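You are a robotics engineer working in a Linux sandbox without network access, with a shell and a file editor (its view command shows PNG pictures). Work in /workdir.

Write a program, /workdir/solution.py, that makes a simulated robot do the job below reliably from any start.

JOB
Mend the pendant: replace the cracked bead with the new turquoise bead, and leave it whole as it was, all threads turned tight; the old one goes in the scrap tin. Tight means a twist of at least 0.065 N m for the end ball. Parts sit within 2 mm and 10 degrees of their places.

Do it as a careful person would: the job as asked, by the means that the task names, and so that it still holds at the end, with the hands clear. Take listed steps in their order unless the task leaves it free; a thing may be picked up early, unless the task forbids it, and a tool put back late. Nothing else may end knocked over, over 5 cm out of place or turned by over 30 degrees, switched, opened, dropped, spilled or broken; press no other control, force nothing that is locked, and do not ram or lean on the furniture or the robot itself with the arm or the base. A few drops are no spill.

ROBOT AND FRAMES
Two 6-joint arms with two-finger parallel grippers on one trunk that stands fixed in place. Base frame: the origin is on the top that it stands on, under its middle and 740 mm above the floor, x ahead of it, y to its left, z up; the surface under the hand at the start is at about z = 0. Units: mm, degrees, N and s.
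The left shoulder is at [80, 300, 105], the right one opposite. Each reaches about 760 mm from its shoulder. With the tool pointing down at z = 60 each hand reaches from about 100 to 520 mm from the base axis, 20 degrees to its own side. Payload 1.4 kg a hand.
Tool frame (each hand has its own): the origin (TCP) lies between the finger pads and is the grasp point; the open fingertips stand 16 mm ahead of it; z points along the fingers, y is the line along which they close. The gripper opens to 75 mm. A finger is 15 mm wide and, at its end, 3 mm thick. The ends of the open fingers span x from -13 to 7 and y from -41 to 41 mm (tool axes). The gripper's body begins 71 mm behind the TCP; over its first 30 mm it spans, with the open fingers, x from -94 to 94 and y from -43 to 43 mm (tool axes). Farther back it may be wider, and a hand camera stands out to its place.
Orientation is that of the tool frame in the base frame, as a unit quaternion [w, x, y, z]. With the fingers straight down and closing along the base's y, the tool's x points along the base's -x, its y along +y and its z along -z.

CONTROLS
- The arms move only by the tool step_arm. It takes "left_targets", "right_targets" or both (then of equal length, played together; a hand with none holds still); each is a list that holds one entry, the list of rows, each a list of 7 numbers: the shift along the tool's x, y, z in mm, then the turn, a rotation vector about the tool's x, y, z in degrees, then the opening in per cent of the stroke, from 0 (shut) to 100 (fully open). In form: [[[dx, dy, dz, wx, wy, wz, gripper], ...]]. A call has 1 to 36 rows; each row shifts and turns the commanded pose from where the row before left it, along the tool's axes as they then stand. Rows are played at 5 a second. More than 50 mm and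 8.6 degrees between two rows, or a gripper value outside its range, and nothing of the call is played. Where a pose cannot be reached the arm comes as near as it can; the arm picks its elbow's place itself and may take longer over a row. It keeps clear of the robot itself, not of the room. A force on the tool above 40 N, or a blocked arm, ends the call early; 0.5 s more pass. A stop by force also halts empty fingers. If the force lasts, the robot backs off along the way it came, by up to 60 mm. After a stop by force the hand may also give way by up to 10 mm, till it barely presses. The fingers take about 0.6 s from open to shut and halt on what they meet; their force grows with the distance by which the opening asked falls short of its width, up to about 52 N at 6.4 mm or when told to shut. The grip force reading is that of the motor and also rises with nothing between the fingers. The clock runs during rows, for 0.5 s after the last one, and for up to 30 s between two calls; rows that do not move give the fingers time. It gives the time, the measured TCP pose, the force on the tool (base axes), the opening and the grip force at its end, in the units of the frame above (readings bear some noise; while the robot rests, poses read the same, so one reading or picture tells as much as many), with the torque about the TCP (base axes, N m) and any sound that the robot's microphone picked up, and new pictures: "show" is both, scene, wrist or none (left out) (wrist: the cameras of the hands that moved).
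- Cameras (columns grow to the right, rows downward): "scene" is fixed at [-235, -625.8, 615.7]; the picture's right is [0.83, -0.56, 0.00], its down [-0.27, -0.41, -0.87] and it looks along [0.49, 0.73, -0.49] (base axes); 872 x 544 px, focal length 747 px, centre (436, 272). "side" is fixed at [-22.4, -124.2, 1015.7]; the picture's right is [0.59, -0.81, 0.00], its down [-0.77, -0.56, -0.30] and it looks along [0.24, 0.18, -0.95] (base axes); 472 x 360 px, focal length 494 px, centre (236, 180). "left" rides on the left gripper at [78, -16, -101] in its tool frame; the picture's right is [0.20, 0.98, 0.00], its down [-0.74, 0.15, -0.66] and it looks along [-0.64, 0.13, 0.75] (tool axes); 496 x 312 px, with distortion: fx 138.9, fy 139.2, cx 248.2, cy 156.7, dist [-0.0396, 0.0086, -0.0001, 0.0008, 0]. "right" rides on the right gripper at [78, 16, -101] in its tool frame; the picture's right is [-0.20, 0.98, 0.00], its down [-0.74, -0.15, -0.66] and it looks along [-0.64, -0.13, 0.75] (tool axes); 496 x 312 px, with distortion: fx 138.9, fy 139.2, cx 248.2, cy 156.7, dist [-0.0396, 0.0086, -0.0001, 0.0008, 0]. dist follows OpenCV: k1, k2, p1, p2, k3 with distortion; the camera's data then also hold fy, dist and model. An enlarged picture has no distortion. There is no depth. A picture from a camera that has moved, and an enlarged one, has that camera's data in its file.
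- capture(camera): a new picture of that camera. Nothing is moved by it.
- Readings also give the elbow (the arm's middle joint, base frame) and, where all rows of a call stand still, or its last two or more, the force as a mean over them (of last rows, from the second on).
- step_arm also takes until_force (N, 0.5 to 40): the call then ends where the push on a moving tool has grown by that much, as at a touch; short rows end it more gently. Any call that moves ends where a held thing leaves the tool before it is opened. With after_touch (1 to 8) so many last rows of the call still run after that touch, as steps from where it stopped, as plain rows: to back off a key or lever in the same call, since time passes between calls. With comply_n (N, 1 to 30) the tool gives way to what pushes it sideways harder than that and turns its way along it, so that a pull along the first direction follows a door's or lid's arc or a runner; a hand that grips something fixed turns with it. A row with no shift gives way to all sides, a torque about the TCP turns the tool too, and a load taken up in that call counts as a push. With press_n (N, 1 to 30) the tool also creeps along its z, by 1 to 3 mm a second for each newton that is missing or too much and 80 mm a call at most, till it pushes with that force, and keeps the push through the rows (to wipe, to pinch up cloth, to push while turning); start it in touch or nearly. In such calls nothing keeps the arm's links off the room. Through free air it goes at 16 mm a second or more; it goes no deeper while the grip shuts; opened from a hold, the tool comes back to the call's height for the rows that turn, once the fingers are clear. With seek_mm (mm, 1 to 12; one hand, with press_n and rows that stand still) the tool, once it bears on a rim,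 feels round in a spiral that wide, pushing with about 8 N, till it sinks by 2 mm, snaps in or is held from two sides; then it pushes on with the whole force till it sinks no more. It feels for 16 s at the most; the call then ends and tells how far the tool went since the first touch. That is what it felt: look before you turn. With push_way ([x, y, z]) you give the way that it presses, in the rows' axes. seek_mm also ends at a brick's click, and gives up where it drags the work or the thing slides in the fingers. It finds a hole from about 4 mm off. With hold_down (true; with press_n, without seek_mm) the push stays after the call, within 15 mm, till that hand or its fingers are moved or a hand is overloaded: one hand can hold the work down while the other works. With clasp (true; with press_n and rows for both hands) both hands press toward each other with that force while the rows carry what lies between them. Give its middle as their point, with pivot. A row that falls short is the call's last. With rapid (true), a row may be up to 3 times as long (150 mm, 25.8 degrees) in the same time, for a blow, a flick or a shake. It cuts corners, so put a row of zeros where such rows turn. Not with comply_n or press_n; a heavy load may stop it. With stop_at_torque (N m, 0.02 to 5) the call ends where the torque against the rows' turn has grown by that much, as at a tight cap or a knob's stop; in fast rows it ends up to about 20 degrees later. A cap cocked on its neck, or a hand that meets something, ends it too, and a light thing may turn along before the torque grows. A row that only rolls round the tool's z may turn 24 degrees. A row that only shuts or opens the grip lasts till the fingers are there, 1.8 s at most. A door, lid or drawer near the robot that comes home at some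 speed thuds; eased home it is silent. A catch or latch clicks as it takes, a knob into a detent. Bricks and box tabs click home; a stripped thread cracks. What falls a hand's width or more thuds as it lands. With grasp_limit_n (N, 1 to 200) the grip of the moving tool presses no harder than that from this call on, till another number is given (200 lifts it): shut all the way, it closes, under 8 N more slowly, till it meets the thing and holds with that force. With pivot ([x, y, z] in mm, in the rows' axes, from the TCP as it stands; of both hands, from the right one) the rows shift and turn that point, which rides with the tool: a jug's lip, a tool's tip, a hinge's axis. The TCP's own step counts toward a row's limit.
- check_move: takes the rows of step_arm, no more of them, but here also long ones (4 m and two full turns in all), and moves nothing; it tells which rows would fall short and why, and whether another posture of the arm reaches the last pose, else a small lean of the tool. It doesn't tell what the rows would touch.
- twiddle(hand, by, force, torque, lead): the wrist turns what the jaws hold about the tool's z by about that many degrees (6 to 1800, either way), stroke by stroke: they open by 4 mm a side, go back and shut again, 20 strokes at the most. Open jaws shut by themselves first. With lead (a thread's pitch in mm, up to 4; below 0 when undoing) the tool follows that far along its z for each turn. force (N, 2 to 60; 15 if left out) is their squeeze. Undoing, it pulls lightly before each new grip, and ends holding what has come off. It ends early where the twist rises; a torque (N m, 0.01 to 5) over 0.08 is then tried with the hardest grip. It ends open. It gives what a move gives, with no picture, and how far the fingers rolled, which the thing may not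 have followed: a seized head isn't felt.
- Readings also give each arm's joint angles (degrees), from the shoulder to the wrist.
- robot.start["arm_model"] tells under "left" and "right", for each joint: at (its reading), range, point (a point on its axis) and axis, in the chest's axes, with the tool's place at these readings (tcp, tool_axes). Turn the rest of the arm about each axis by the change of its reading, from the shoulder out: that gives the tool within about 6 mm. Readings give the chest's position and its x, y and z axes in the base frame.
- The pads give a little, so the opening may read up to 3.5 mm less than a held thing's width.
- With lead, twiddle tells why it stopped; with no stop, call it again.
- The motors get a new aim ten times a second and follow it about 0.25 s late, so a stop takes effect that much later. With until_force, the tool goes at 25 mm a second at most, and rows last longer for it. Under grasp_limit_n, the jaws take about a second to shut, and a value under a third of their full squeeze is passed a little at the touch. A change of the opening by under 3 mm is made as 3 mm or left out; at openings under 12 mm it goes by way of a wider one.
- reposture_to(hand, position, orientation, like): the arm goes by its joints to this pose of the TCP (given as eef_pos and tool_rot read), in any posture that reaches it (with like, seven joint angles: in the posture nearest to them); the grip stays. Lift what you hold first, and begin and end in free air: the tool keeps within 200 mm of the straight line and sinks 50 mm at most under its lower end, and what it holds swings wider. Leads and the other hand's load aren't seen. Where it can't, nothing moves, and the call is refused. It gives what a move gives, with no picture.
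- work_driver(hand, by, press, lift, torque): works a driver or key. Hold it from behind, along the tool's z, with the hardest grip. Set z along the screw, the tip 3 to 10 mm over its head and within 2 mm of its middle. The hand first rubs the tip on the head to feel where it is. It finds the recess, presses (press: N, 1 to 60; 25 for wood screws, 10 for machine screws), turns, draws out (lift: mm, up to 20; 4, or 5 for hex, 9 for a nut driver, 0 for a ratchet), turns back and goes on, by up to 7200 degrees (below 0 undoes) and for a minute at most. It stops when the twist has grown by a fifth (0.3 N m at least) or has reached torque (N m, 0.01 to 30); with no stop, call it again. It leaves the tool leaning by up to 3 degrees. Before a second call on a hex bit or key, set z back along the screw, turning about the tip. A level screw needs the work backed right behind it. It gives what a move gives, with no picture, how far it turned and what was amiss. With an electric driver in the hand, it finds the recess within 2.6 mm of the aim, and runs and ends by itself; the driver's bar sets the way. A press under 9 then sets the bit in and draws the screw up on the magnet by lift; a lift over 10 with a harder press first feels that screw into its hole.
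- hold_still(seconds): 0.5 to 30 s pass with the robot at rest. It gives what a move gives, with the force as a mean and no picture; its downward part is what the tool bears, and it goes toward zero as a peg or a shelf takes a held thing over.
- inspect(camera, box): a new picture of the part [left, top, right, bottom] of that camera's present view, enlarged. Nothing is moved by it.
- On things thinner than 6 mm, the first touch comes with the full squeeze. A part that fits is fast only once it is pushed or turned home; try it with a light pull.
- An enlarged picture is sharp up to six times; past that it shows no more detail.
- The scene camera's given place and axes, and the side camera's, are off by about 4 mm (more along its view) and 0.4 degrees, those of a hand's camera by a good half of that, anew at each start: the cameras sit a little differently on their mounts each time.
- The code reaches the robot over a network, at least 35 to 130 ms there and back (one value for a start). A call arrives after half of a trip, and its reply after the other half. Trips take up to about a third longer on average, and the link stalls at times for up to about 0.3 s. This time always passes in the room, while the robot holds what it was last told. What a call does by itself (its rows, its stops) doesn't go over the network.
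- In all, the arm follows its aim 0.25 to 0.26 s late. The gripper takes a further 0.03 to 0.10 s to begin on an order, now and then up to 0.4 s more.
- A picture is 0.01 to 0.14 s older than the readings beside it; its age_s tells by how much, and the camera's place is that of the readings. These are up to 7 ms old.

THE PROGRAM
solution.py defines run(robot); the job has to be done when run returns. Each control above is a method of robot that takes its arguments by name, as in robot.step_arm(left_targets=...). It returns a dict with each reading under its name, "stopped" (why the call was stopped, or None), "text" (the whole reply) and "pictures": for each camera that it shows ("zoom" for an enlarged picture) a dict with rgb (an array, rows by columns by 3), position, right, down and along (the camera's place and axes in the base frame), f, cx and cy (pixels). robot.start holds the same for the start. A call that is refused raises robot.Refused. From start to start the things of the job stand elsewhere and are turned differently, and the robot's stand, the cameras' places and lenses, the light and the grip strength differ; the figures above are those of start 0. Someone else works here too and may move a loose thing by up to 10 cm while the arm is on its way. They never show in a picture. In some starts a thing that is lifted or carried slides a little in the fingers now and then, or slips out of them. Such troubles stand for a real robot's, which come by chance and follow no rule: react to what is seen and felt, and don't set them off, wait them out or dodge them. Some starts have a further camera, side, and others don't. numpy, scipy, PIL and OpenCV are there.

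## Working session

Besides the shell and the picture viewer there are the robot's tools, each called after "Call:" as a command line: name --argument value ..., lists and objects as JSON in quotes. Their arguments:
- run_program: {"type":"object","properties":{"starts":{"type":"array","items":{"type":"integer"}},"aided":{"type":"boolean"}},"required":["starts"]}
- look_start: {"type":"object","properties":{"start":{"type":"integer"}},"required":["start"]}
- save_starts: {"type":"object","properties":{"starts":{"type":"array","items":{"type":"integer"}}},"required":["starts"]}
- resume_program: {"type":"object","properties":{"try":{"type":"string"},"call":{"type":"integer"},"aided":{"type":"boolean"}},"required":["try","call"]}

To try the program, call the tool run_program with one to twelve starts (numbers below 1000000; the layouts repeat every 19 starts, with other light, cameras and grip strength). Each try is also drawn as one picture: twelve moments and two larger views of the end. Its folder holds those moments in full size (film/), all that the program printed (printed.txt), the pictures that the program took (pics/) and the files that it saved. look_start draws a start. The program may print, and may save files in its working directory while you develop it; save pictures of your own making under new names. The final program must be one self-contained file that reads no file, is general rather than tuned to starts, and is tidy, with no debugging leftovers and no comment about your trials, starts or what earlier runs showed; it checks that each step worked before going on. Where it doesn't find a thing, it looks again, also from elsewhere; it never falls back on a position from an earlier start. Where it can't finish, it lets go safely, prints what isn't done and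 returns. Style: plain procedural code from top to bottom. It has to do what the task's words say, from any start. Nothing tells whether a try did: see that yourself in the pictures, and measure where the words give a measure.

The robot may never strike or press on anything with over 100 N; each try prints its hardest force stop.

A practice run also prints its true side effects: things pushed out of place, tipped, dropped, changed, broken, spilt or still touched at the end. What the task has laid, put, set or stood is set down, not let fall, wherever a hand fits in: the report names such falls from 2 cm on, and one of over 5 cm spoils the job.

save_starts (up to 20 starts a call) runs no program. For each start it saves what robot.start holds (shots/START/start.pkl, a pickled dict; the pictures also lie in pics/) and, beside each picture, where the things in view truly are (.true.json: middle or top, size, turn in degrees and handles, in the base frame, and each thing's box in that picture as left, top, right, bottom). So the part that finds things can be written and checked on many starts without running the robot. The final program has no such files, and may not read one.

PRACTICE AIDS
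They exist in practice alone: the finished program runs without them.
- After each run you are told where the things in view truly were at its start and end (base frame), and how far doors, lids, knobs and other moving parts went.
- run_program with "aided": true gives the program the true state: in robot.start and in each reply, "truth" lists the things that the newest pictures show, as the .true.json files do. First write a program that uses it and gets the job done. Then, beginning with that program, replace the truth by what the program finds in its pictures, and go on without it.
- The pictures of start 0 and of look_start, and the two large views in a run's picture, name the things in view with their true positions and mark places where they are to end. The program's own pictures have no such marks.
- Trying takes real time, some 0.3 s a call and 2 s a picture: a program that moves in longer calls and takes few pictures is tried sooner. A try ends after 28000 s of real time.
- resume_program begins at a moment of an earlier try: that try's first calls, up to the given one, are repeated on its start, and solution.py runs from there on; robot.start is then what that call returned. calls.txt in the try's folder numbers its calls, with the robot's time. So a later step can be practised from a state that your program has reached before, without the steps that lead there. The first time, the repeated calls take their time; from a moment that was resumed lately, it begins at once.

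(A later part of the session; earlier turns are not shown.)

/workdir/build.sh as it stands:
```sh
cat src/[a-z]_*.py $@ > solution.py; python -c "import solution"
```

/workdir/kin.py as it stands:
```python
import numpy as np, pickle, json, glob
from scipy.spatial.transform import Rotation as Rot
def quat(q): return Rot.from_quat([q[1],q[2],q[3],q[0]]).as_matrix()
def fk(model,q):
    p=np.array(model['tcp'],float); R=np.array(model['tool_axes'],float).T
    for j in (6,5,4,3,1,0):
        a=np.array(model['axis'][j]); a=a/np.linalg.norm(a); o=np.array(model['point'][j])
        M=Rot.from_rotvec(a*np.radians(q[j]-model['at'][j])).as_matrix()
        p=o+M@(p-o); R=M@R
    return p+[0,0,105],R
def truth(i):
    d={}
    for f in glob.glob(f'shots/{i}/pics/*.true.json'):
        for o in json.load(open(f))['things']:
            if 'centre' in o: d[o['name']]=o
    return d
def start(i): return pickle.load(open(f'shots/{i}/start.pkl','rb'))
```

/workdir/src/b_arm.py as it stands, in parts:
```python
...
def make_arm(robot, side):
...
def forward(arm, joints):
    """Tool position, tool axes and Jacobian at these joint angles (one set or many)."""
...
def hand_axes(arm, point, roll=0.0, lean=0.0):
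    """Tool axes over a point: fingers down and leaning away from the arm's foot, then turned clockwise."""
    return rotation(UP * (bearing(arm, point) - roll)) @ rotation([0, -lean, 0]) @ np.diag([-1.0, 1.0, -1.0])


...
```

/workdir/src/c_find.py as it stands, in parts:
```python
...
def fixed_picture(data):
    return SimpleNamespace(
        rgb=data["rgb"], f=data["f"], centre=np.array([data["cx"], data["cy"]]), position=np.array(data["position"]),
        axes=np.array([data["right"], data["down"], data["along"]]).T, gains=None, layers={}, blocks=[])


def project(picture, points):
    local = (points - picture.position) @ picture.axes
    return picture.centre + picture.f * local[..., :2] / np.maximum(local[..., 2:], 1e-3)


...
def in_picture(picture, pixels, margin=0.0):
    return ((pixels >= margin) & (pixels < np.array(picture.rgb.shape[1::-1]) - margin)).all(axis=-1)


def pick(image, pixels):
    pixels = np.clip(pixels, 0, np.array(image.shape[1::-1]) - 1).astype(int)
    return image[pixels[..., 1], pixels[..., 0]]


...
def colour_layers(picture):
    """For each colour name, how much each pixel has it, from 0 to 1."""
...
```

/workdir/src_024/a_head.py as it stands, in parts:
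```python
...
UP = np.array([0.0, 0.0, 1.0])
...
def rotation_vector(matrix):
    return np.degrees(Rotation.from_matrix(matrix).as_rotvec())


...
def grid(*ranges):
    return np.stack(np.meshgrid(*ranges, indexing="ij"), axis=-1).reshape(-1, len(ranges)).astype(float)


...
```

Call:
run_program --starts '[3,4,6,7,8,9]' --aided true

```text
start 3: the program ran to its end; ended at 1240 s after 1103 calls; force stops 0; side effects: bead ball is still touched; picture: runs/025_start3/film.png
truly, at the start (base frame, mm): pendant clamp middle [173.0, -44.0, 63.0], turned -88.0 degrees; onyx bead middle [173.0, -44.0, 66.0], turned -88.0 degrees; spacer bead middle [173.0, -44.0, 79.0], turned -88.0 degrees; turquoise bead middle [188.0, 163.0, 16.0], turned -21.0 degrees; amber bead middle [173.0, -44.0, 112.0], turned -88.0 degrees; end ball middle [173.0, -44.0, 126.0], turned -88.0 degrees; cracked bead middle [173.0, -44.0, 94.0], turned -88.0 degrees; scrap tin top [200.0, -163.0, 4.0], turned -97.0 degrees; scrap tin middle [200.0, -163.0, 9.0], turned -97.0 degrees; bead tray middle [216.0, 143.0, 7.0], turned -94.0 degrees; leaflet middle [411.0, 15.0, 133.0], turned -89.0 degrees
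truly, at the end (base frame, mm): pendant clamp middle [173.0, -44.0, 63.0], turned -88.0 degrees; onyx bead middle [173.0, -44.0, 66.0], turned -88.0 degrees; spacer bead middle [173.0, -44.0, 79.0], turned -88.0 degrees; turquoise bead middle [173.0, -44.0, 94.0], turned 29.0 degrees; amber bead middle [173.0, -44.0, 112.0], turned -89.0 degrees; end ball middle [170.0, -42.0, 135.0], turned -82.0 degrees; cracked bead middle [201.0, -165.0, 14.0], turned -108.0 degrees; scrap tin top [200.0, -163.0, 4.0], turned -97.0 degrees; scrap tin middle [200.0, -163.0, 9.0], turned -97.0 degrees; bead tray middle [216.0, 143.0, 7.0], turned -94.0 degrees; leaflet middle [411.0, 15.0, 133.0], turned -89.0 degrees
settled 9 [0.59 0.61 2.15]
pin end ball [0, 0, 0] [ 1.25 -0.1   1.13]
pin end ball [1, 0, 0] [ 1.82 -0.17  1.17]
pin end ball [-1, 0, 0] [-0.97 -0.54 -3.01]
pin end ball [0, 1, 0] [ 1.32 -0.02  1.  ]
pin end ball [0, -1, 0] [-0.44 -1.3  -3.19]
pin end ball [2, 0, 0] [ 2.   -0.59  0.74]
pin end ball [-2, 0, 0] [-3.92 -1.03  2.56]
Setback: the end ball's thread hasn't caught 732.6 12.2 [190.36 -40.1  154.87] end b(180, -45, 145)y78t3
pin end ball [0, 0, 0] [ 1.2  -0.22  0.6 ]
pin end ball [1, 0, 0] [2.21 0.07 0.45]
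pin end ball [-1, 0, 0] [-1.15 -0.42 -2.51]
check end ball slide -2.03 size [-2.69 -1.08  1.84]
pin end ball [0, 1, 0] [ 1.65 -0.07  0.31]
pin end ball [0, -1, 0] [-0.32 -0.95 -3.45]
pin end ball [2, 0, 0] [ 2.18 -0.47  0.27]
pin end ball [-2, 0, 0] [-4.05 -0.54  1.95]
Setback: the end ball's thread hasn't caught 921.0 12.2 [191.26 -44.41 152.93] end b(181, -50, 142)y77t3
pin end ball [0, 0, 0] [ 1.28 -0.34  0.53]
pin end ball [1, 0, 0] [ 1.06 -0.46  0.57]
pin end ball [-1, 0, 0] [-0.9  -0.21 -2.99]
pin end ball [0, 1, 0] [ 1.47 -0.09  1.04]
pin end ball [0, -1, 0] [ 0.77 -1.77 -2.84]
pin end ball [2, 0, 0] [ 1.52 -0.13  0.56]
pin end ball [-2, 0, 0] [-2.06 -0.4  -3.12]
Setback: the end ball doesn't go onto the pin 1080.3 12.2 [180.99 -38.99 147.35] end b(169, -42, 135)y-81t2
pin end ball [0, 0, 0] [-0.58 -0.42 -2.68]
check end ball slide -2.04 size [-2.43 -0.89  1.46]
pin end ball [1, 0, 0] [ 1.65 -0.36  0.78]
pin end ball [-1, 0, 0] [-0.9  -0.72 -2.75]
pin end ball [0, 1, 0] [ 1.83 -0.41  0.67]
pin end ball [0, -1, 0] [-0.2  -1.98 -2.88]
pin end ball [2, 0, 0] [ 1.96 -0.43  0.89]
pin end ball [-2, 0, 0] [-1.54 -0.19 -3.03]
Setback: the end ball doesn't go onto the pin 1240.0 12.2 [181.59 -38.43 149.27] end b(170, -42, 135)y-82t1
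Not done: screw_on end ball

start 4: the program crashed; ended at 5 s after 1 calls; force stops 0; side effects: none; picture: runs/025_start4/film.png
truly, at the start (base frame, mm): pendant clamp middle [435.0, 160.0, 63.0], turned 141.0 degrees; onyx bead middle [435.0, 160.0, 66.0], turned 141.0 degrees; spacer bead middle [435.0, 160.0, 79.0], turned 141.0 degrees; turquoise bead middle [582.0, 50.0, 16.0], turned -84.0 degrees; amber bead middle [435.0, 160.0, 112.0], turned 141.0 degrees; end ball middle [435.0, 160.0, 126.0], turned 141.0 degrees; cracked bead middle [435.0, 160.0, 94.0], turned 141.0 degrees; scrap tin top [292.0, 59.0, 4.0], turned 152.0 degrees; leaflet middle [345.0, -162.0, 133.0], turned -177.0 degrees; scrap tin middle [292.0, 59.0, 9.0], turned 152.0 degrees; bead tray middle [587.0, 48.0, 7.0], turned -171.0 degrees
truly, at the end (base frame, mm): pendant clamp middle [435.0, 160.0, 63.0], turned 141.0 degrees; onyx bead middle [435.0, 160.0, 66.0], turned 141.0 degrees; spacer bead middle [435.0, 160.0, 79.0], turned 141.0 degrees; turquoise bead middle [582.0, 50.0, 16.0], turned -84.0 degrees; amber bead middle [435.0, 160.0, 112.0], turned 141.0 degrees; end ball middle [435.0, 160.0, 126.0], turned 141.0 degrees; cracked bead middle [435.0, 160.0, 94.0], turned 141.0 degrees; scrap tin top [292.0, 59.0, 4.0], turned 152.0 degrees; leaflet middle [345.0, -162.0, 133.0], turned -177.0 degrees; scrap tin middle [292.0, 59.0, 9.0], turned 152.0 degrees; bead tray middle [587.0, 48.0, 7.0], turned -171.0 degrees
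Traceback (most recent call last):
  File "solution.py", line 1284, in run
    park(job, other)
    ~~~~^^^^^^^^^^^^
  File "solution.py", line 752, in park
    travel(job, arm, above(arm.points[0], TRAVEL_HEIGHT) + swing @ [190.0, 0.0, 0.0])
    ~~~~~~^^^^^^^^^^^^^^^^^^^^^^^^^^^^^^^^^^^^^^^^^^^^^^^^^^^^^^^^^^^^^^^^^^^^^^^^^^^
  File "solution.py", line 746, in travel
    follow(arm, joint_path(arm, poses))
    ~~~~~~^^^^^^^^^^^^^^^^^^^^^^^^^^^^^
  File "solution.py", line 220, in follow
    play_aims(arm, aims, targets)
    ~~~~~~~~~^^^^^^^^^^^^^^^^^^^^
  File "solution.py", line 1320, in play_aims
    try: _play(arm,aims,passed,**o)
         ~~~~~^^^^^^^^^^^^^^^^^^^^^
  File "solution.py", line 192, in play_aims
    raise Setback(reply["stopped"])
<run_path>.Setback: stopped in row 16 (right hand): the arm was blocked (hand on something outside); the commanded pose is now the measured one

start 6: the program crashed; ended at 1446 s after 1143 calls; force stops 0; side effects: none; picture: runs/025_start6/film.png
truly, at the start (base frame, mm): pendant clamp middle [129.0, -28.0, 63.0], turned -63.0 degrees; onyx bead middle [129.0, -28.0, 66.0], turned -63.0 degrees; spacer bead middle [129.0, -28.0, 79.0], turned -63.0 degrees; turquoise bead middle [319.0, 138.0, 10.0], turned -6.0 degrees; amber bead middle [129.0, -28.0, 112.0], turned -63.0 degrees; end ball middle [129.0, -28.0, 126.0], turned -63.0 degrees; cracked bead middle [129.0, -28.0, 94.0], turned -63.0 degrees; scrap tin top [223.0, -186.0, 4.0], turned -60.0 degrees; scrap tin middle [223.0, -186.0, 9.0], turned -60.0 degrees; bead tray middle [226.0, 129.0, 7.0], turned -99.0 degrees; leaflet middle [460.0, -73.0, 133.0], turned -91.0 degrees
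truly, at the end (base frame, mm): pendant clamp middle [128.0, -35.0, 63.0], turned -120.0 degrees; onyx bead middle [127.0, -35.0, 65.0], turned -122.0 degrees; spacer bead middle [127.0, -35.0, 79.0], turned -126.0 degrees; turquoise bead middle [127.0, -35.0, 94.0], turned 8.0 degrees; amber bead middle [127.0, -35.0, 112.0], turned 168.0 degrees; end ball middle [128.0, -35.0, 126.0], turned -145.0 degrees; cracked bead middle [221.0, -187.0, 14.0], turned -107.0 degrees; scrap tin top [223.0, -187.0, 4.0], turned -60.0 degrees; scrap tin middle [223.0, -187.0, 9.0], turned -60.0 degrees; bead tray middle [226.0, 129.0, 7.0], turned -99.0 degrees; leaflet middle [460.0, -73.0, 133.0], turned -91.0 degrees
Setback: stopped in row 3 (right hand): the held thing left the tool; the commanded pose is now the measured one 480.5 0.0 [306.59 146.74  33.36] turqu(320, 138, 10)y-9t180
pin turquoise bead [0, 0, 0] [-3.68 -0.6  -0.15]
pin turquoise bead [1, 0, 0] [-0.53  0.17 -0.28]
pin turquoise bead [-1, 0, 0] [-1.71  0.14 -0.11]
pin turquoise bead [0, 1, 0] [-1.12  0.06 -0.24]
pin turquoise bead [0, -1, 0] [ 1.13 -0.27  2.82]
pin turquoise bead [2, 0, 0] [1.15 0.11 2.91]
pin turquoise bead [-2, 0, 0] [-1.02 -0.06 -0.34]
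Setback: the turquoise bead doesn't go onto the pin 642.8 21.0 [130.35 -26.64 150.2 ] turqu(129, -25, 137)y72t165
pin turquoise bead [0, 0, 0] [ 0.73  0.74 -0.75]
pin turquoise bead [1, 0, 0] [ 1.1  -0.05  7.26]
pin end ball [0, 0, 0] [ 0.98 -0.56  0.59]
pin end ball [1, 0, 0] [ 1.5  -0.71  0.52]
pin end ball [-1, 0, 0] [-0.85  0.02 -3.21]
pin end ball [0, 1, 0] [ 1.59 -0.73  0.23]
pin end ball [0, -1, 0] [ 1.53 -0.08  0.32]
pin end ball [2, 0, 0] [ 1.69 -0.55  0.23]
pin end ball [-2, 0, 0] [-3.96 -2.1   2.41]
Setback: the end ball's thread hasn't caught 981.1 12.2 [141.39 -19.98 152.92] end b(139, -24, 139)y133t5
tight 25 [0.05 0.07 0.08 0.09 0.14 0.08 0.1  0.08 0.16 0.13] 36.3
Traceback (most recent call last):
  File "solution.py", line 1303, in run
    park(job, arm)
    ~~~~^^^^^^^^^^
  File "solution.py", line 752, in park
    travel(job, arm, above(arm.points[0], TRAVEL_HEIGHT) + swing @ [190.0, 0.0, 0.0])
    ~~~~~~^^^^^^^^^^^^^^^^^^^^^^^^^^^^^^^^^^^^^^^^^^^^^^^^^^^^^^^^^^^^^^^^^^^^^^^^^^^
  File "solution.py", line 746, in travel
    follow(arm, joint_path(arm, poses))
    ~~~~~~^^^^^^^^^^^^^^^^^^^^^^^^^^^^^
  File "solution.py", line 222, in follow
    raise Setback("the hand can't get there")
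<run_path>.Setback: the hand can't get there

start 7: the program ran to its end; ended at 632 s after 446 calls; force stops 0; side effects: none; picture: runs/025_start7/film.png
truly, at the start (base frame, mm): pendant clamp middle [251.0, 89.0, 63.0], turned -110.0 degrees; onyx bead middle [251.0, 89.0, 66.0], turned -110.0 degrees; spacer bead middle [251.0, 89.0, 79.0], turned -110.0 degrees; turquoise bead middle [252.0, 246.0, 16.0], turned -22.0 degrees; amber bead middle [251.0, 89.0, 112.0], turned -110.0 degrees; end ball middle [251.0, 89.0, 126.0], turned -110.0 degrees; cracked bead middle [251.0, 89.0, 94.0], turned -110.0 degrees; scrap tin top [241.0, -67.0, 4.0], turned -94.0 degrees; bead tray middle [254.0, 244.0, 7.0], turned -74.0 degrees; leaflet middle [492.0, 111.0, 133.0], turned -79.0 degrees; scrap tin middle [241.0, -67.0, 9.0], turned -94.0 degrees
truly, at the end (base frame, mm): pendant clamp middle [251.0, 89.0, 63.0], turned -110.0 degrees; onyx bead middle [251.0, 89.0, 66.0], turned -110.0 degrees; spacer bead middle [251.0, 89.0, 79.0], turned -109.0 degrees; turquoise bead middle [251.0, 89.0, 94.0], turned -85.0 degrees; amber bead middle [77.0, 46.0, 8.0], turned -131.0 degrees; end ball middle [172.0, 26.0, 6.0], turned -178.0 degrees; cracked bead middle [243.0, -59.0, 14.0], turned -125.0 degrees; scrap tin top [241.0, -67.0, 4.0], turned -94.0 degrees; scrap tin middle [241.0, -67.0, 9.0], turned -94.0 degrees; bead tray middle [254.0, 244.0, 7.0], turned -74.0 degrees; leaflet middle [492.0, 111.0, 133.0], turned -79.0 degrees
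Setback: the amber bead isn't where it was 493.7 33.0 [139.37  75.57  53.1 ] amber(77, 46, 8)y-131t0
part amber bead [73.8  41.82  0.  ] 0.32 [73.64 32.72  0.26]
settled 29 [0.57 2.77 5.11]
Setback: the hand can't get there 549.7 33.0 [70.87 38.81 27.19] amber(77, 46, 8)y-131t0
Setback: the amber bead isn't where it was 573.6 33.0 [69.43 37.26 40.67] amber(77, 46, 8)y-131t0
part amber bead [72.18 44.32  0.  ] 0.53 [71.66 37.33 15.28]
settled 29 [ 0.98 -0.74  4.69]
Setback: the hand can't get there 632.3 33.0 [71.15 35.33 26.66] amber(77, 46, 8)y-131t0
Not done: thread_on amber bead

start 8: the program ran to its end; ended at 993 s after 724 calls; force stops 0; side effects: none; picture: runs/025_start8/film.png
truly, at the start (base frame, mm): pendant clamp middle [172.0, -25.0, 63.0], turned -103.0 degrees; onyx bead middle [172.0, -25.0, 66.0], turned -103.0 degrees; spacer bead middle [172.0, -25.0, 79.0], turned -103.0 degrees; turquoise bead middle [172.0, 136.0, 16.0], turned -179.0 degrees; amber bead middle [172.0, -25.0, 112.0], turned -103.0 degrees; end ball middle [172.0, -25.0, 126.0], turned -103.0 degrees; cracked bead middle [172.0, -25.0, 94.0], turned -103.0 degrees; scrap tin top [207.0, -170.0, 4.0], turned -118.0 degrees; scrap tin middle [207.0, -170.0, 9.0], turned -118.0 degrees; bead tray middle [214.0, 131.0, 7.0], turned -94.0 degrees; leaflet middle [439.0, 6.0, 133.0], turned -100.0 degrees
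truly, at the end (base frame, mm): pendant clamp middle [162.0, -35.0, 63.0], turned 160.0 degrees; onyx bead middle [163.0, -35.0, 65.0], turned 161.0 degrees; spacer bead middle [163.0, -35.0, 79.0], turned 160.0 degrees; turquoise bead middle [163.0, -35.0, 94.0], turned 151.0 degrees; amber bead middle [163.0, -35.0, 112.0], turned 158.0 degrees; end ball middle [162.0, -35.0, 126.0], turned 131.0 degrees; cracked bead middle [203.0, -172.0, 14.0], turned -136.0 degrees; scrap tin top [207.0, -170.0, 4.0], turned -118.0 degrees; scrap tin middle [207.0, -170.0, 9.0], turned -118.0 degrees; bead tray middle [214.0, 131.0, 7.0], turned -94.0 degrees
tight 30 [0.05 0.04 0.04 0.05 0.04 0.07 0.1  0.13 0.15 0.09] 36.3

start 9: the program ran to its end; ended at 1034 s after 725 calls; force stops 0; side effects: none; picture: runs/025_start9/film.png
truly, at the start (base frame, mm): pendant clamp middle [109.0, 38.0, 63.0], turned -76.0 degrees; onyx bead middle [109.0, 38.0, 66.0], turned -76.0 degrees; spacer bead middle [109.0, 38.0, 79.0], turned -76.0 degrees; turquoise bead middle [216.0, 139.0, 16.0], turned 29.0 degrees; amber bead middle [109.0, 38.0, 112.0], turned -76.0 degrees; end ball middle [109.0, 38.0, 126.0], turned -76.0 degrees; cracked bead middle [109.0, 38.0, 94.0], turned -76.0 degrees; scrap tin top [212.0, -123.0, 4.0], turned -98.0 degrees; scrap tin middle [212.0, -123.0, 9.0], turned -98.0 degrees; bead tray middle [189.0, 189.0, 7.0], turned -91.0 degrees; leaflet middle [471.0, -80.0, 133.0], turned -89.0 degrees
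truly, at the end (base frame, mm): pendant clamp middle [104.0, 37.0, 63.0], turned -75.0 degrees; onyx bead middle [104.0, 38.0, 65.0], turned -75.0 degrees; spacer bead middle [104.0, 38.0, 79.0], turned -76.0 degrees; turquoise bead middle [104.0, 38.0, 94.0], turned 41.0 degrees; amber bead middle [104.0, 38.0, 112.0], turned -77.0 degrees; end ball middle [104.0, 37.0, 126.0], turned -96.0 degrees; cracked bead middle [214.0, -124.0, 14.0], turned -143.0 degrees; scrap tin top [212.0, -123.0, 4.0], turned -98.0 degrees; bead tray middle [189.0, 189.0, 7.0], turned -91.0 degrees; scrap tin middle [212.0, -123.0, 9.0], turned -98.0 degrees
pin amber bead [0, 0, 0] [-0.85 -0.85 -1.15]
pin amber bead [1, 0, 0] [ 0.62 -0.08  6.84]
tight 15 [0.02 0.06 0.06 0.04 0.04 0.07 0.18 0.06 0.13 0.1 ] 40.6
```

```bash
cd /workdir && for s in 3 6 7 8 9; do echo "== $s"; grep "## \(hold\|down\|floor\|seat\|started\|pin .*\[0, 0, 0\]\)" runs/025_start$s/moves.txt | sed 's/  */ /g; s/expected.*size/size/; s/ bead//; s/## //' | cut -c1-110 | head -24; done; tail -2 runs/025_start4/moves.txt | sed 's/  */ /g' | cut -c1-420;  tail -1 runs/025_start6/moves.txt | sed 's/  */ /g' | cut -c1-420; grep "out of reach" runs/025_start7/moves.txt | sed 's/  */ /g' | cut -c1-360 | head -3; grep "## take" runs/025_start7/moves.txt
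```

```text
== 3
hold end ball [0.8 0.84 9.91] size [-1.12 0.42 12.61] 12.2
down end ball [ 0.05 -1.82 2.9 ]
hold amber [-0.07 0. 9.82] size [-1.45 -0.32 11.75] 17.8
down amber [ 0.3 -2.77 2.71]
hold cracked [ 0.33 -0.04 9.29] size [-1.68 -0.51 12.12] 21.5
down cracked [-2.6 -3.87 -0.25]
floor 7.82 6.0
hold turquoise [ 0.6 0.17 12.06] size [-0.85 -0.16 14.15] 20.7
pin turquoise [0, 0, 0] [ 1.9 -0.27 6.66]
seat turquoise [-0.98 -0.62 1.45]
floor 5.38 2.71
hold amber [-1.73 0.27 9.72] size [-3.67 -0.16 12.37] 17.4
pin amber [0, 0, 0] [0.6 0.57 7. ]
seat amber [-1.08 -0.25 1.41]
floor 2.76 2.9
hold end ball [0.45 0.13 9.74] size [ 0.02 0.03 10.34] 12.6
pin end ball [0, 0, 0] [ 1.25 -0.1 1.13]
started [8.16 1. 2.05]
down end ball [ 1.67 -1.3 2.78]
floor 3.12 2.78
hold end ball [0.62 0.25 9.94] size [-0.33 0.03 11.28] 12.2
pin end ball [0, 0, 0] [ 1.2 -0.22 0.6 ]
started [ 8.6 -3.01 1.61]
down end ball [-0.79 -2.83 3.75]
== 6
hold end ball [ 0.16 -0.05 10.9 ] size [-0.78 -0.23 12.23] 12.2
down end ball [-2.04 -2.98 -2.15]
hold amber [-0.34 -0.03 9.44] size [0.3 0.09 8.55] 17.6
down amber [-1.53 -3.27 -3.08]
hold cracked [-1.07 -0.16 9.06] size [-1.12 -0.17 9.13] 21.1
down cracked [-5.42 -2.21 -0.99]
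floor 0.74 -0.0
hold turquoise [1.06 0.84 9.91] size [-4.38 -0.17 17.62] 19.6
floor -4.21 -0.0
hold turquoise [-1.14 0.21 11.58] size [-2.12 0.02 12.96] 21.3
pin turquoise [0, 0, 0] [-3.68 -0.6 -0.15]
down turquoise [-0.67 -1.94 1.53]
floor 1.72 1.53
hold turquoise [ 0.41 0.25 10.43] size [-1. -0.02 12.42] 21.0
pin turquoise [0, 0, 0] [ 0.73 0.74 -0.75]
seat turquoise [-0.44 -0.84 1.65]
floor -2.25 -3.08
hold amber [ 0.17 -0. 9.9 ] size [0.75 0.11 9.09] 17.4
pin amber [0, 0, 0] [-0.74 -0. 6.92]
seat amber [0.04 0.49 0.13]
floor -1.64 -2.15
hold end ball [ 0.09 0.06 12.09] size [-0.88 -0.13 13.49] 12.3
pin end ball [0, 0, 0] [ 0.98 -0.56 0.59]
started [8.31 2.43 1.87]
== 7
hold end ball [ 0.08 0.17 11.32] size [-0.52 0.3 12.18] 12.1
down end ball [-1.1 2.72 0.06]
hold amber [ 0.04 -0.19 10.09] size [-1.63 0.17 12.47] 17.8
down amber [0.16 2.9 2.38]
hold cracked [ 0.43 -0.06 10.76] size [-1.68 0.4 13.8 ] 21.6
down cracked [-0.92 4.51 -0.16]
floor 8.01 6.0
hold turquoise [ 1.41 -0.03 9.91] size [ 3.38 -0.46 7.05] 21.1
pin turquoise [0, 0, 0] [ 1.04 -0.09 6.21]
seat turquoise [-1.25 1.02 1.03]
floor 4.08 0.0
floor 17.92 4.08
floor 3.98 0.0
== 8
hold end ball [-0.52 -0.06 12.37] size [-2.97 -0.61 15.9 ] 12.2
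down end ball [ 1.99 -1.8 4.34]
hold amber [ 0.18 0.04 10.58] size [-1.17 -0.26 12.52] 17.8
down amber [-2.02 -4.08 -3.65]
hold cracked [-0.79 0.01 9.98] size [-0.95 -0.03 10.21] 21.0
down cracked [-2.86 -2.49 0.42]
floor 6.05 6.0
hold turquoise [-0.38 0.04 9.78] size [-2.33 -0.4 12.53] 21.0
pin turquoise [0, 0, 0] [-0.13 -0.34 7.49]
seat turquoise [-0.72 -0.38 0.35]
floor -2.5 -3.65
hold amber [0.03 0.08 9.35] size [0.22 0.12 9.08] 17.5
pin amber [0, 0, 0] [ 0.17 -0.27 7.44]
seat amber [-0.15 0.41 0.5 ]
floor 5.21 4.34
hold end ball [-0.83 0.16 11.39] size [-1.56 0. 12.44] 12.2
pin end ball [0, 0, 0] [ 1.51 -0.32 1.45]
started [0.68 1.11 2.72]
== 9
hold end ball [ 1.06 -0.03 11.41] size [ 1.33 -0.08 11.03] 12.2
down end ball [-0.22 2.49 -3.04]
hold amber [-0.49 -0.15 9.82] size [-0.14 -0.22 9.34] 17.7
down amber [-1.34 2.67 -2.96]
hold cracked [-0.38 -0.08 9.88] size [-2.62 0.35 12.99] 21.1
down cracked [-1.22 1.21 -2.92]
floor 5.74 6.0
hold turquoise [ 0.69 -0.21 10.3 ] size [ 0.11 -0.1 11.11] 21.6
pin turquoise [0, 0, 0] [-0.32 0.34 7.67]
seat turquoise [ 0.04 -0.44 0.67]
floor -2.21 -2.96
hold amber [-0.89 -0.27 9.92] size [-2.86 0.1 12.62] 17.7
pin amber [0, 0, 0] [-0.85 -0.85 -1.15]
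seat amber [-1.18 0.28 0.57]
floor -1.41 -3.04
hold end ball [-0.67 -0.19 11.4 ] size [-2.12 0.08 13.43] 12.5
pin end ball [0, 0, 0] [ 1. -1.67 1.84]
started [ 1.92 -1.2 3.46]
## search 1 leaflet 2 [342. -72. 183.] 2.67
5.0 travel<park 20 p [ 296.18 -352.11 171.6 ] aim-p [-117.26 -93.21 0.52] slack [-0.12 -0.03 0. 0. -0.03 -0.12] j6 -7 F[0.1, 1.5, -0.7] Tz0.03 gap74.9 g0.0 ['the right forearm leant on something, up to 26 N', 'stops so far: 1', 'stopped in row 16 (right hand): the arm was blocked (hand on something outside); the commanded pose is now the measured one']
1446.4 travel<park 33 p [ 160.11 -272.45 174.73] aim-p [ 20.53 -175.08 -2.74] slack [-61.82 32.41 -16.68 -0.5 -3.71 -25.76] j6 27 F[-0.1, 0.3, 0.7] Tz0.03 gap28.3 g0.0 ['right hand out of reach, approached as far as the arm can: row 19 (row 19: joint 4 at its end (1 is at the shoulder); short by 6.0 mm and 3.0 degrees)']
526.6 settle_at<take<get 1 p [71.73 35.66 25.09] aim-p [-4.47 -0.34 -1.77] slack [ 0.65 -1.26 1.8 -2.05 -0.42 0.56] j6 51 F[0.4, -0.3, 0.1] Tz-0.01 gap33.0 g0.3 ["left hand out of reach, approached as far as the arm can: row 1 (row 1: the arm would meet the robot's body; short by 3.0 mm and 1.0 degrees)"]
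527.4 settle_at<take<get 1 p [71.67 35.71 25.08] aim-p [-4.79 -0.48 -1.69] slack [ 0.64 -1.26 1.79 -2.06 -0.55 0.59] j6 51 F[0.6, -0.3, 0.6] Tz0.03 gap33.0 g0.1 ["left hand out of reach, approached as far as the arm can: row 1 (row 1: the arm would meet the robot's body; short by 4.0 mm and 1.0 degrees)"]
528.1 settle_at<take<get 1 p [71.67 35.71 25.08] aim-p [-4.79 -0.48 -1.69] slack [ 0.64 -1.26 1.79 -2.06 -0.55 0.59] j6 51 F[0.6, -1.1, 0.7] Tz-0.04 gap33.0 g0.1 ["left hand out of reach, approached as far as the arm can: row 1 (row 1: the arm would meet the robot's body; short by 3.0 mm and 1.0 degrees)"]
## take amber bead 0.0 0.0 [249.18  83.87 112.  ]
## take cracked bead 0.0 0.0 [249.18  83.81  94.5 ]
## take turquoise bead -30.0 0.0 [250.11 242.83  17.51]
```

View /workdir/runs/025_start4/film.png

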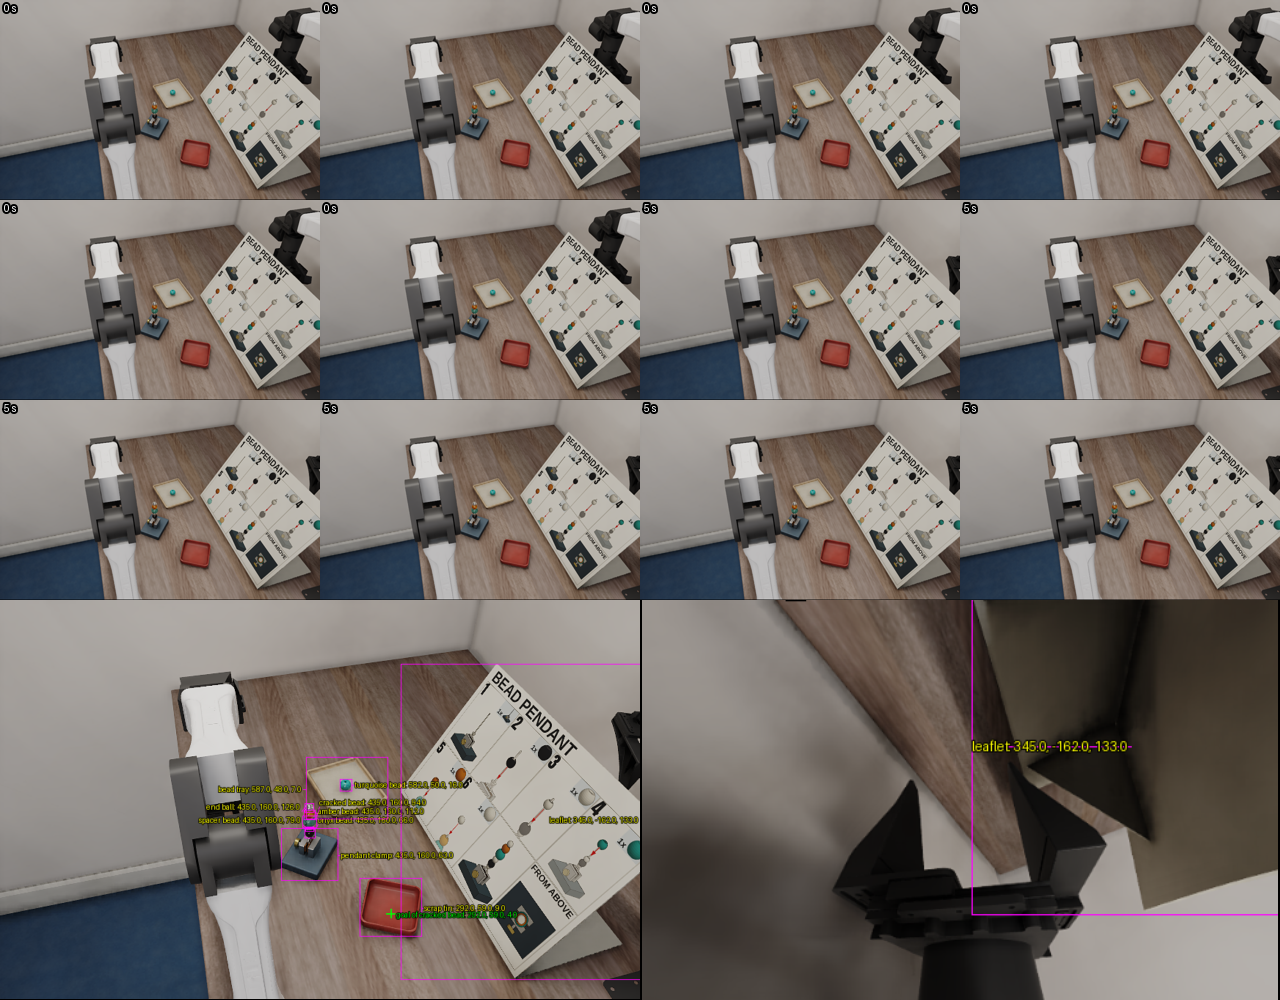

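```bash
cd /workdir && cat > exp.py <<'E'
def run(robot):
    arm=make_arm(robot,'left')
    def ask(poses):
        p,a=forward(arm,arm.motors)[:2]; rows=[]
        for q,b in poses:
            rows.append([*((q-p)@a),*rotation_vector(a.T@b),45]); p,a=q,b
        return robot.check_move(left_targets=[[[float(v) for v in r] for r in rows]])
    pt=np.array([72.,38.,20.])
    for k,roll in enumerate((-90,-60,-30,0,30,60,90)):
        for lean in (0,20):
            ax=hand_axes(arm,pt,roll,lean)
            r=ask([(np.array([200.,150,172]),hand_axes(arm,[200,150])),(pt+UP*100,ax),(pt,ax)])
            if k==0 and not lean: print({k:v for k,v in r.items() if k not in('pictures',)})
            print(roll,lean,r['text'][:330].replace('\n',' | '))
E
sh build.sh dbg.py exp.py
```

```text
(no output)
```

Call:
run_program --starts '[7]'

```text
start 7: the program ran to its end; ended at 1 s after 14 calls; force stops 0; side effects: none; picture: runs/026_start7/film.png
truly, at the start (base frame, mm): pendant clamp middle [251.0, 89.0, 63.0], turned -110.0 degrees; onyx bead middle [251.0, 89.0, 66.0], turned -110.0 degrees; spacer bead middle [251.0, 89.0, 79.0], turned -110.0 degrees; turquoise bead middle [252.0, 246.0, 16.0], turned -22.0 degrees; amber bead middle [251.0, 89.0, 112.0], turned -110.0 degrees; end ball middle [251.0, 89.0, 126.0], turned -110.0 degrees; cracked bead middle [251.0, 89.0, 94.0], turned -110.0 degrees; scrap tin top [241.0, -67.0, 4.0], turned -94.0 degrees; bead tray middle [254.0, 244.0, 7.0], turned -74.0 degrees; leaflet middle [492.0, 111.0, 133.0], turned -79.0 degrees; scrap tin middle [241.0, -67.0, 9.0], turned -94.0 degrees
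truly, at the end (base frame, mm): pendant clamp middle [251.0, 89.0, 63.0], turned -110.0 degrees; onyx bead middle [251.0, 89.0, 66.0], turned -110.0 degrees; spacer bead middle [251.0, 89.0, 79.0], turned -110.0 degrees; turquoise bead middle [252.0, 246.0, 16.0], turned -22.0 degrees; amber bead middle [251.0, 89.0, 112.0], turned -110.0 degrees; end ball middle [251.0, 89.0, 126.0], turned -110.0 degrees; cracked bead middle [251.0, 89.0, 94.0], turned -110.0 degrees; scrap tin top [241.0, -67.0, 4.0], turned -94.0 degrees; bead tray middle [254.0, 244.0, 7.0], turned -74.0 degrees; leaflet middle [492.0, 111.0, 133.0], turned -79.0 degrees; scrap tin middle [241.0, -67.0, 9.0], turned -94.0 degrees
e reaches the last pose from here; it does with the tool turned by [-15.0, -1.0, 0.0] degrees about the base axes)
-90 20 left hand would fall short: row 2, 3 (row 2: the arm would meet the robot's body; short by 17.0 mm and 5.0 degrees; no clear posture reaches the last pose from here; it does with the tool turned by [-14.0, -1.0, -5.0] degrees about the base axes)
-60 0 left hand would fall short: row 3 (row 3: the arm would meet the robot's body; short by 47.0 mm and 0.0 degrees; no clear posture reaches the last pose from here)
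-60 20 left hand would fall short: row 3 (row 3: the arm would meet the robot's body; short by 47.0 mm and 0.0 degrees; no clear posture reaches the last pose from here)
-30 0 left hand would fall short: row 3 (row 3: the arm would meet the robot's body; short by 55.0 mm and 0.0 degrees; no clear posture reaches the last pose from here)
-30 20 left hand would fall short: row 3 (row 3: the arm would meet the robot's body; short by 59.0 mm and 0.0 degrees; no clear posture reaches the last pose from here)
0 0 left hand would fall short: row 3 (row 3: the arm would meet the robot's body; short by 70.0 mm and 0.0 degrees; no clear posture reaches the last pose from here)
0 20 left hand would fall short: row 3 (row 3: the arm would meet the robot's body; short by 58.0 mm and 0.0 degrees; no clear posture reaches the last pose from here)
30 0 left hand would fall short: row 2, 3 (row 2: the arm would meet the robot's body; short by 12.0 mm and 5.0 degrees; no clear posture reaches the last pose from here)
30 20 left hand would fall short: row 3 (row 3: the arm would meet the robot's body; short by 90.0 mm and 0.0 degrees; no clear posture reaches the last pose from here; it does with the tool turned by [13.0, 25.0, -10.0] degrees about the base axes)
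60 0 left hand would fall short: row 2, 3 (row 2: the arm would meet the robot's body; short by 11.0 mm and 6.0 degrees; no clear posture reaches the last pose from here; it does with the tool turned by [-29.0, 6.0, 0.0] degrees about the base axes)
60 20 every row is in reach
90 0 left hand would fall short: row 2, 3 (row 2: the arm would meet the robot's body; short by 7.0 mm and 5.0 degrees; no clear posture reaches the last pose from here)
90 20 left hand would fall short: row 3 (row 3: the arm would meet the robot's body; short by 39.0 mm and 0.0 degrees; no clear posture reaches the last pose from here; it does with the tool turned by [-10.0, 10.0, 4.0] degrees about the base axes)
```

```bash
cd /workdir && head -c 500 runs/026_start7/printed.txt; echo; cat > t8.py <<'E'
import sys,numpy as np, solution as S, cv2
from types import SimpleNamespace as N
from kin import *
for i in range(19):
    s=start(i); out=[]
    for side,sg in (('left',1),('right',-1)):
        p=S.fixed_picture(s['pictures'][side]); 
        row=[]
        for y in (400,450,500,550,600):
            px=S.project(p,S.grid(np.arange(300,461,20),[sg*y],[0])); ok=S.in_picture(p,px)
            row.append('%.1f'%S.pick(S.colour_layers(p)['wood'],px[ok]).mean() if ok.any() else ' - ')
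        out.append(' '.join(row))
    print(i,' | '.join(out))
E
python t8.py
```

```text
{'stopped': None, 'text': "left hand would fall short: row 3 (row 3: the arm would meet the robot's body; short by 88.0 mm and 0.0 degrees; no clear posture reaches the last pose from here; it does with the tool turned by [-15.0, -1.0, 0.0] degrees about the base axes)", 'left hand would fall short': "row 3 (row 3: the arm would meet the robot's body; short by 88.0 mm and 0.0 degrees; no clear posture reaches the last pose from here; it does with the tool turned by [-15.0, -1.0, 0.0] degrees abo
0 1.0 1.0 1.0 1.0 1.0 | 1.0 1.0 1.0 0.0 0.0
1 0.7 0.7 0.9 1.0 1.0 | 0.9 1.0 1.0 0.0 0.0
2 1.0 1.0 1.0 1.0 0.3 | 0.7 0.7 0.9 1.0 0.4
3 1.0 1.0 1.0 1.0 0.0 | 1.0 1.0 1.0 1.0 1.0
4 0.0 0.0 0.0 0.0 0.0 | 1.0 0.9 0.9 0.9 0.9
5 0.5 0.8 1.0 1.0 1.0 | 1.0 1.0 1.0 0.0 0.0
6 1.0 1.0 1.0 1.0 0.0 | 0.7 0.8 1.0 1.0 1.0
7 0.7 0.7 0.9 1.0 1.0 | 1.0 1.0 1.0 0.0 0.0
8 1.0 1.0 1.0 1.0 0.0 | 1.0 1.0 1.0 1.0 0.0
9 1.0 1.0 1.0 1.0 1.0 | 0.8 0.7 0.9 1.0 0.0
10 1.0 1.0 1.0 0.0 0.0 | 0.4 0.7 0.9 1.0 1.0
11 1.0 1.0 1.0 1.0 1.0 | 1.0 1.0 1.0 1.0 0.0
12 0.7 0.8 1.0 1.0 1.0 | 1.0 1.0 1.0 1.0 0.0
13 0.6 0.7 0.9 1.0 1.0 | 1.0 1.0 0.0 0.0 0.0
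14 1.0 1.0 1.0 1.0 1.0 | 1.0 1.0 0.0 0.0 0.0
15 0.6 0.7 0.9 1.0 1.0 | 1.0 1.0 0.0 0.0 0.0
16 1.0 1.0 1.0 1.0 1.0 | 1.0 1.0 1.0 0.3 0.0
17 1.0 1.0 1.0 1.0 1.0 | 1.0 1.0 0.8 0.0 0.0
18 0.9 1.0 1.0 1.0 0.4 | 1.0 1.0 1.0 0.3 0.0
```

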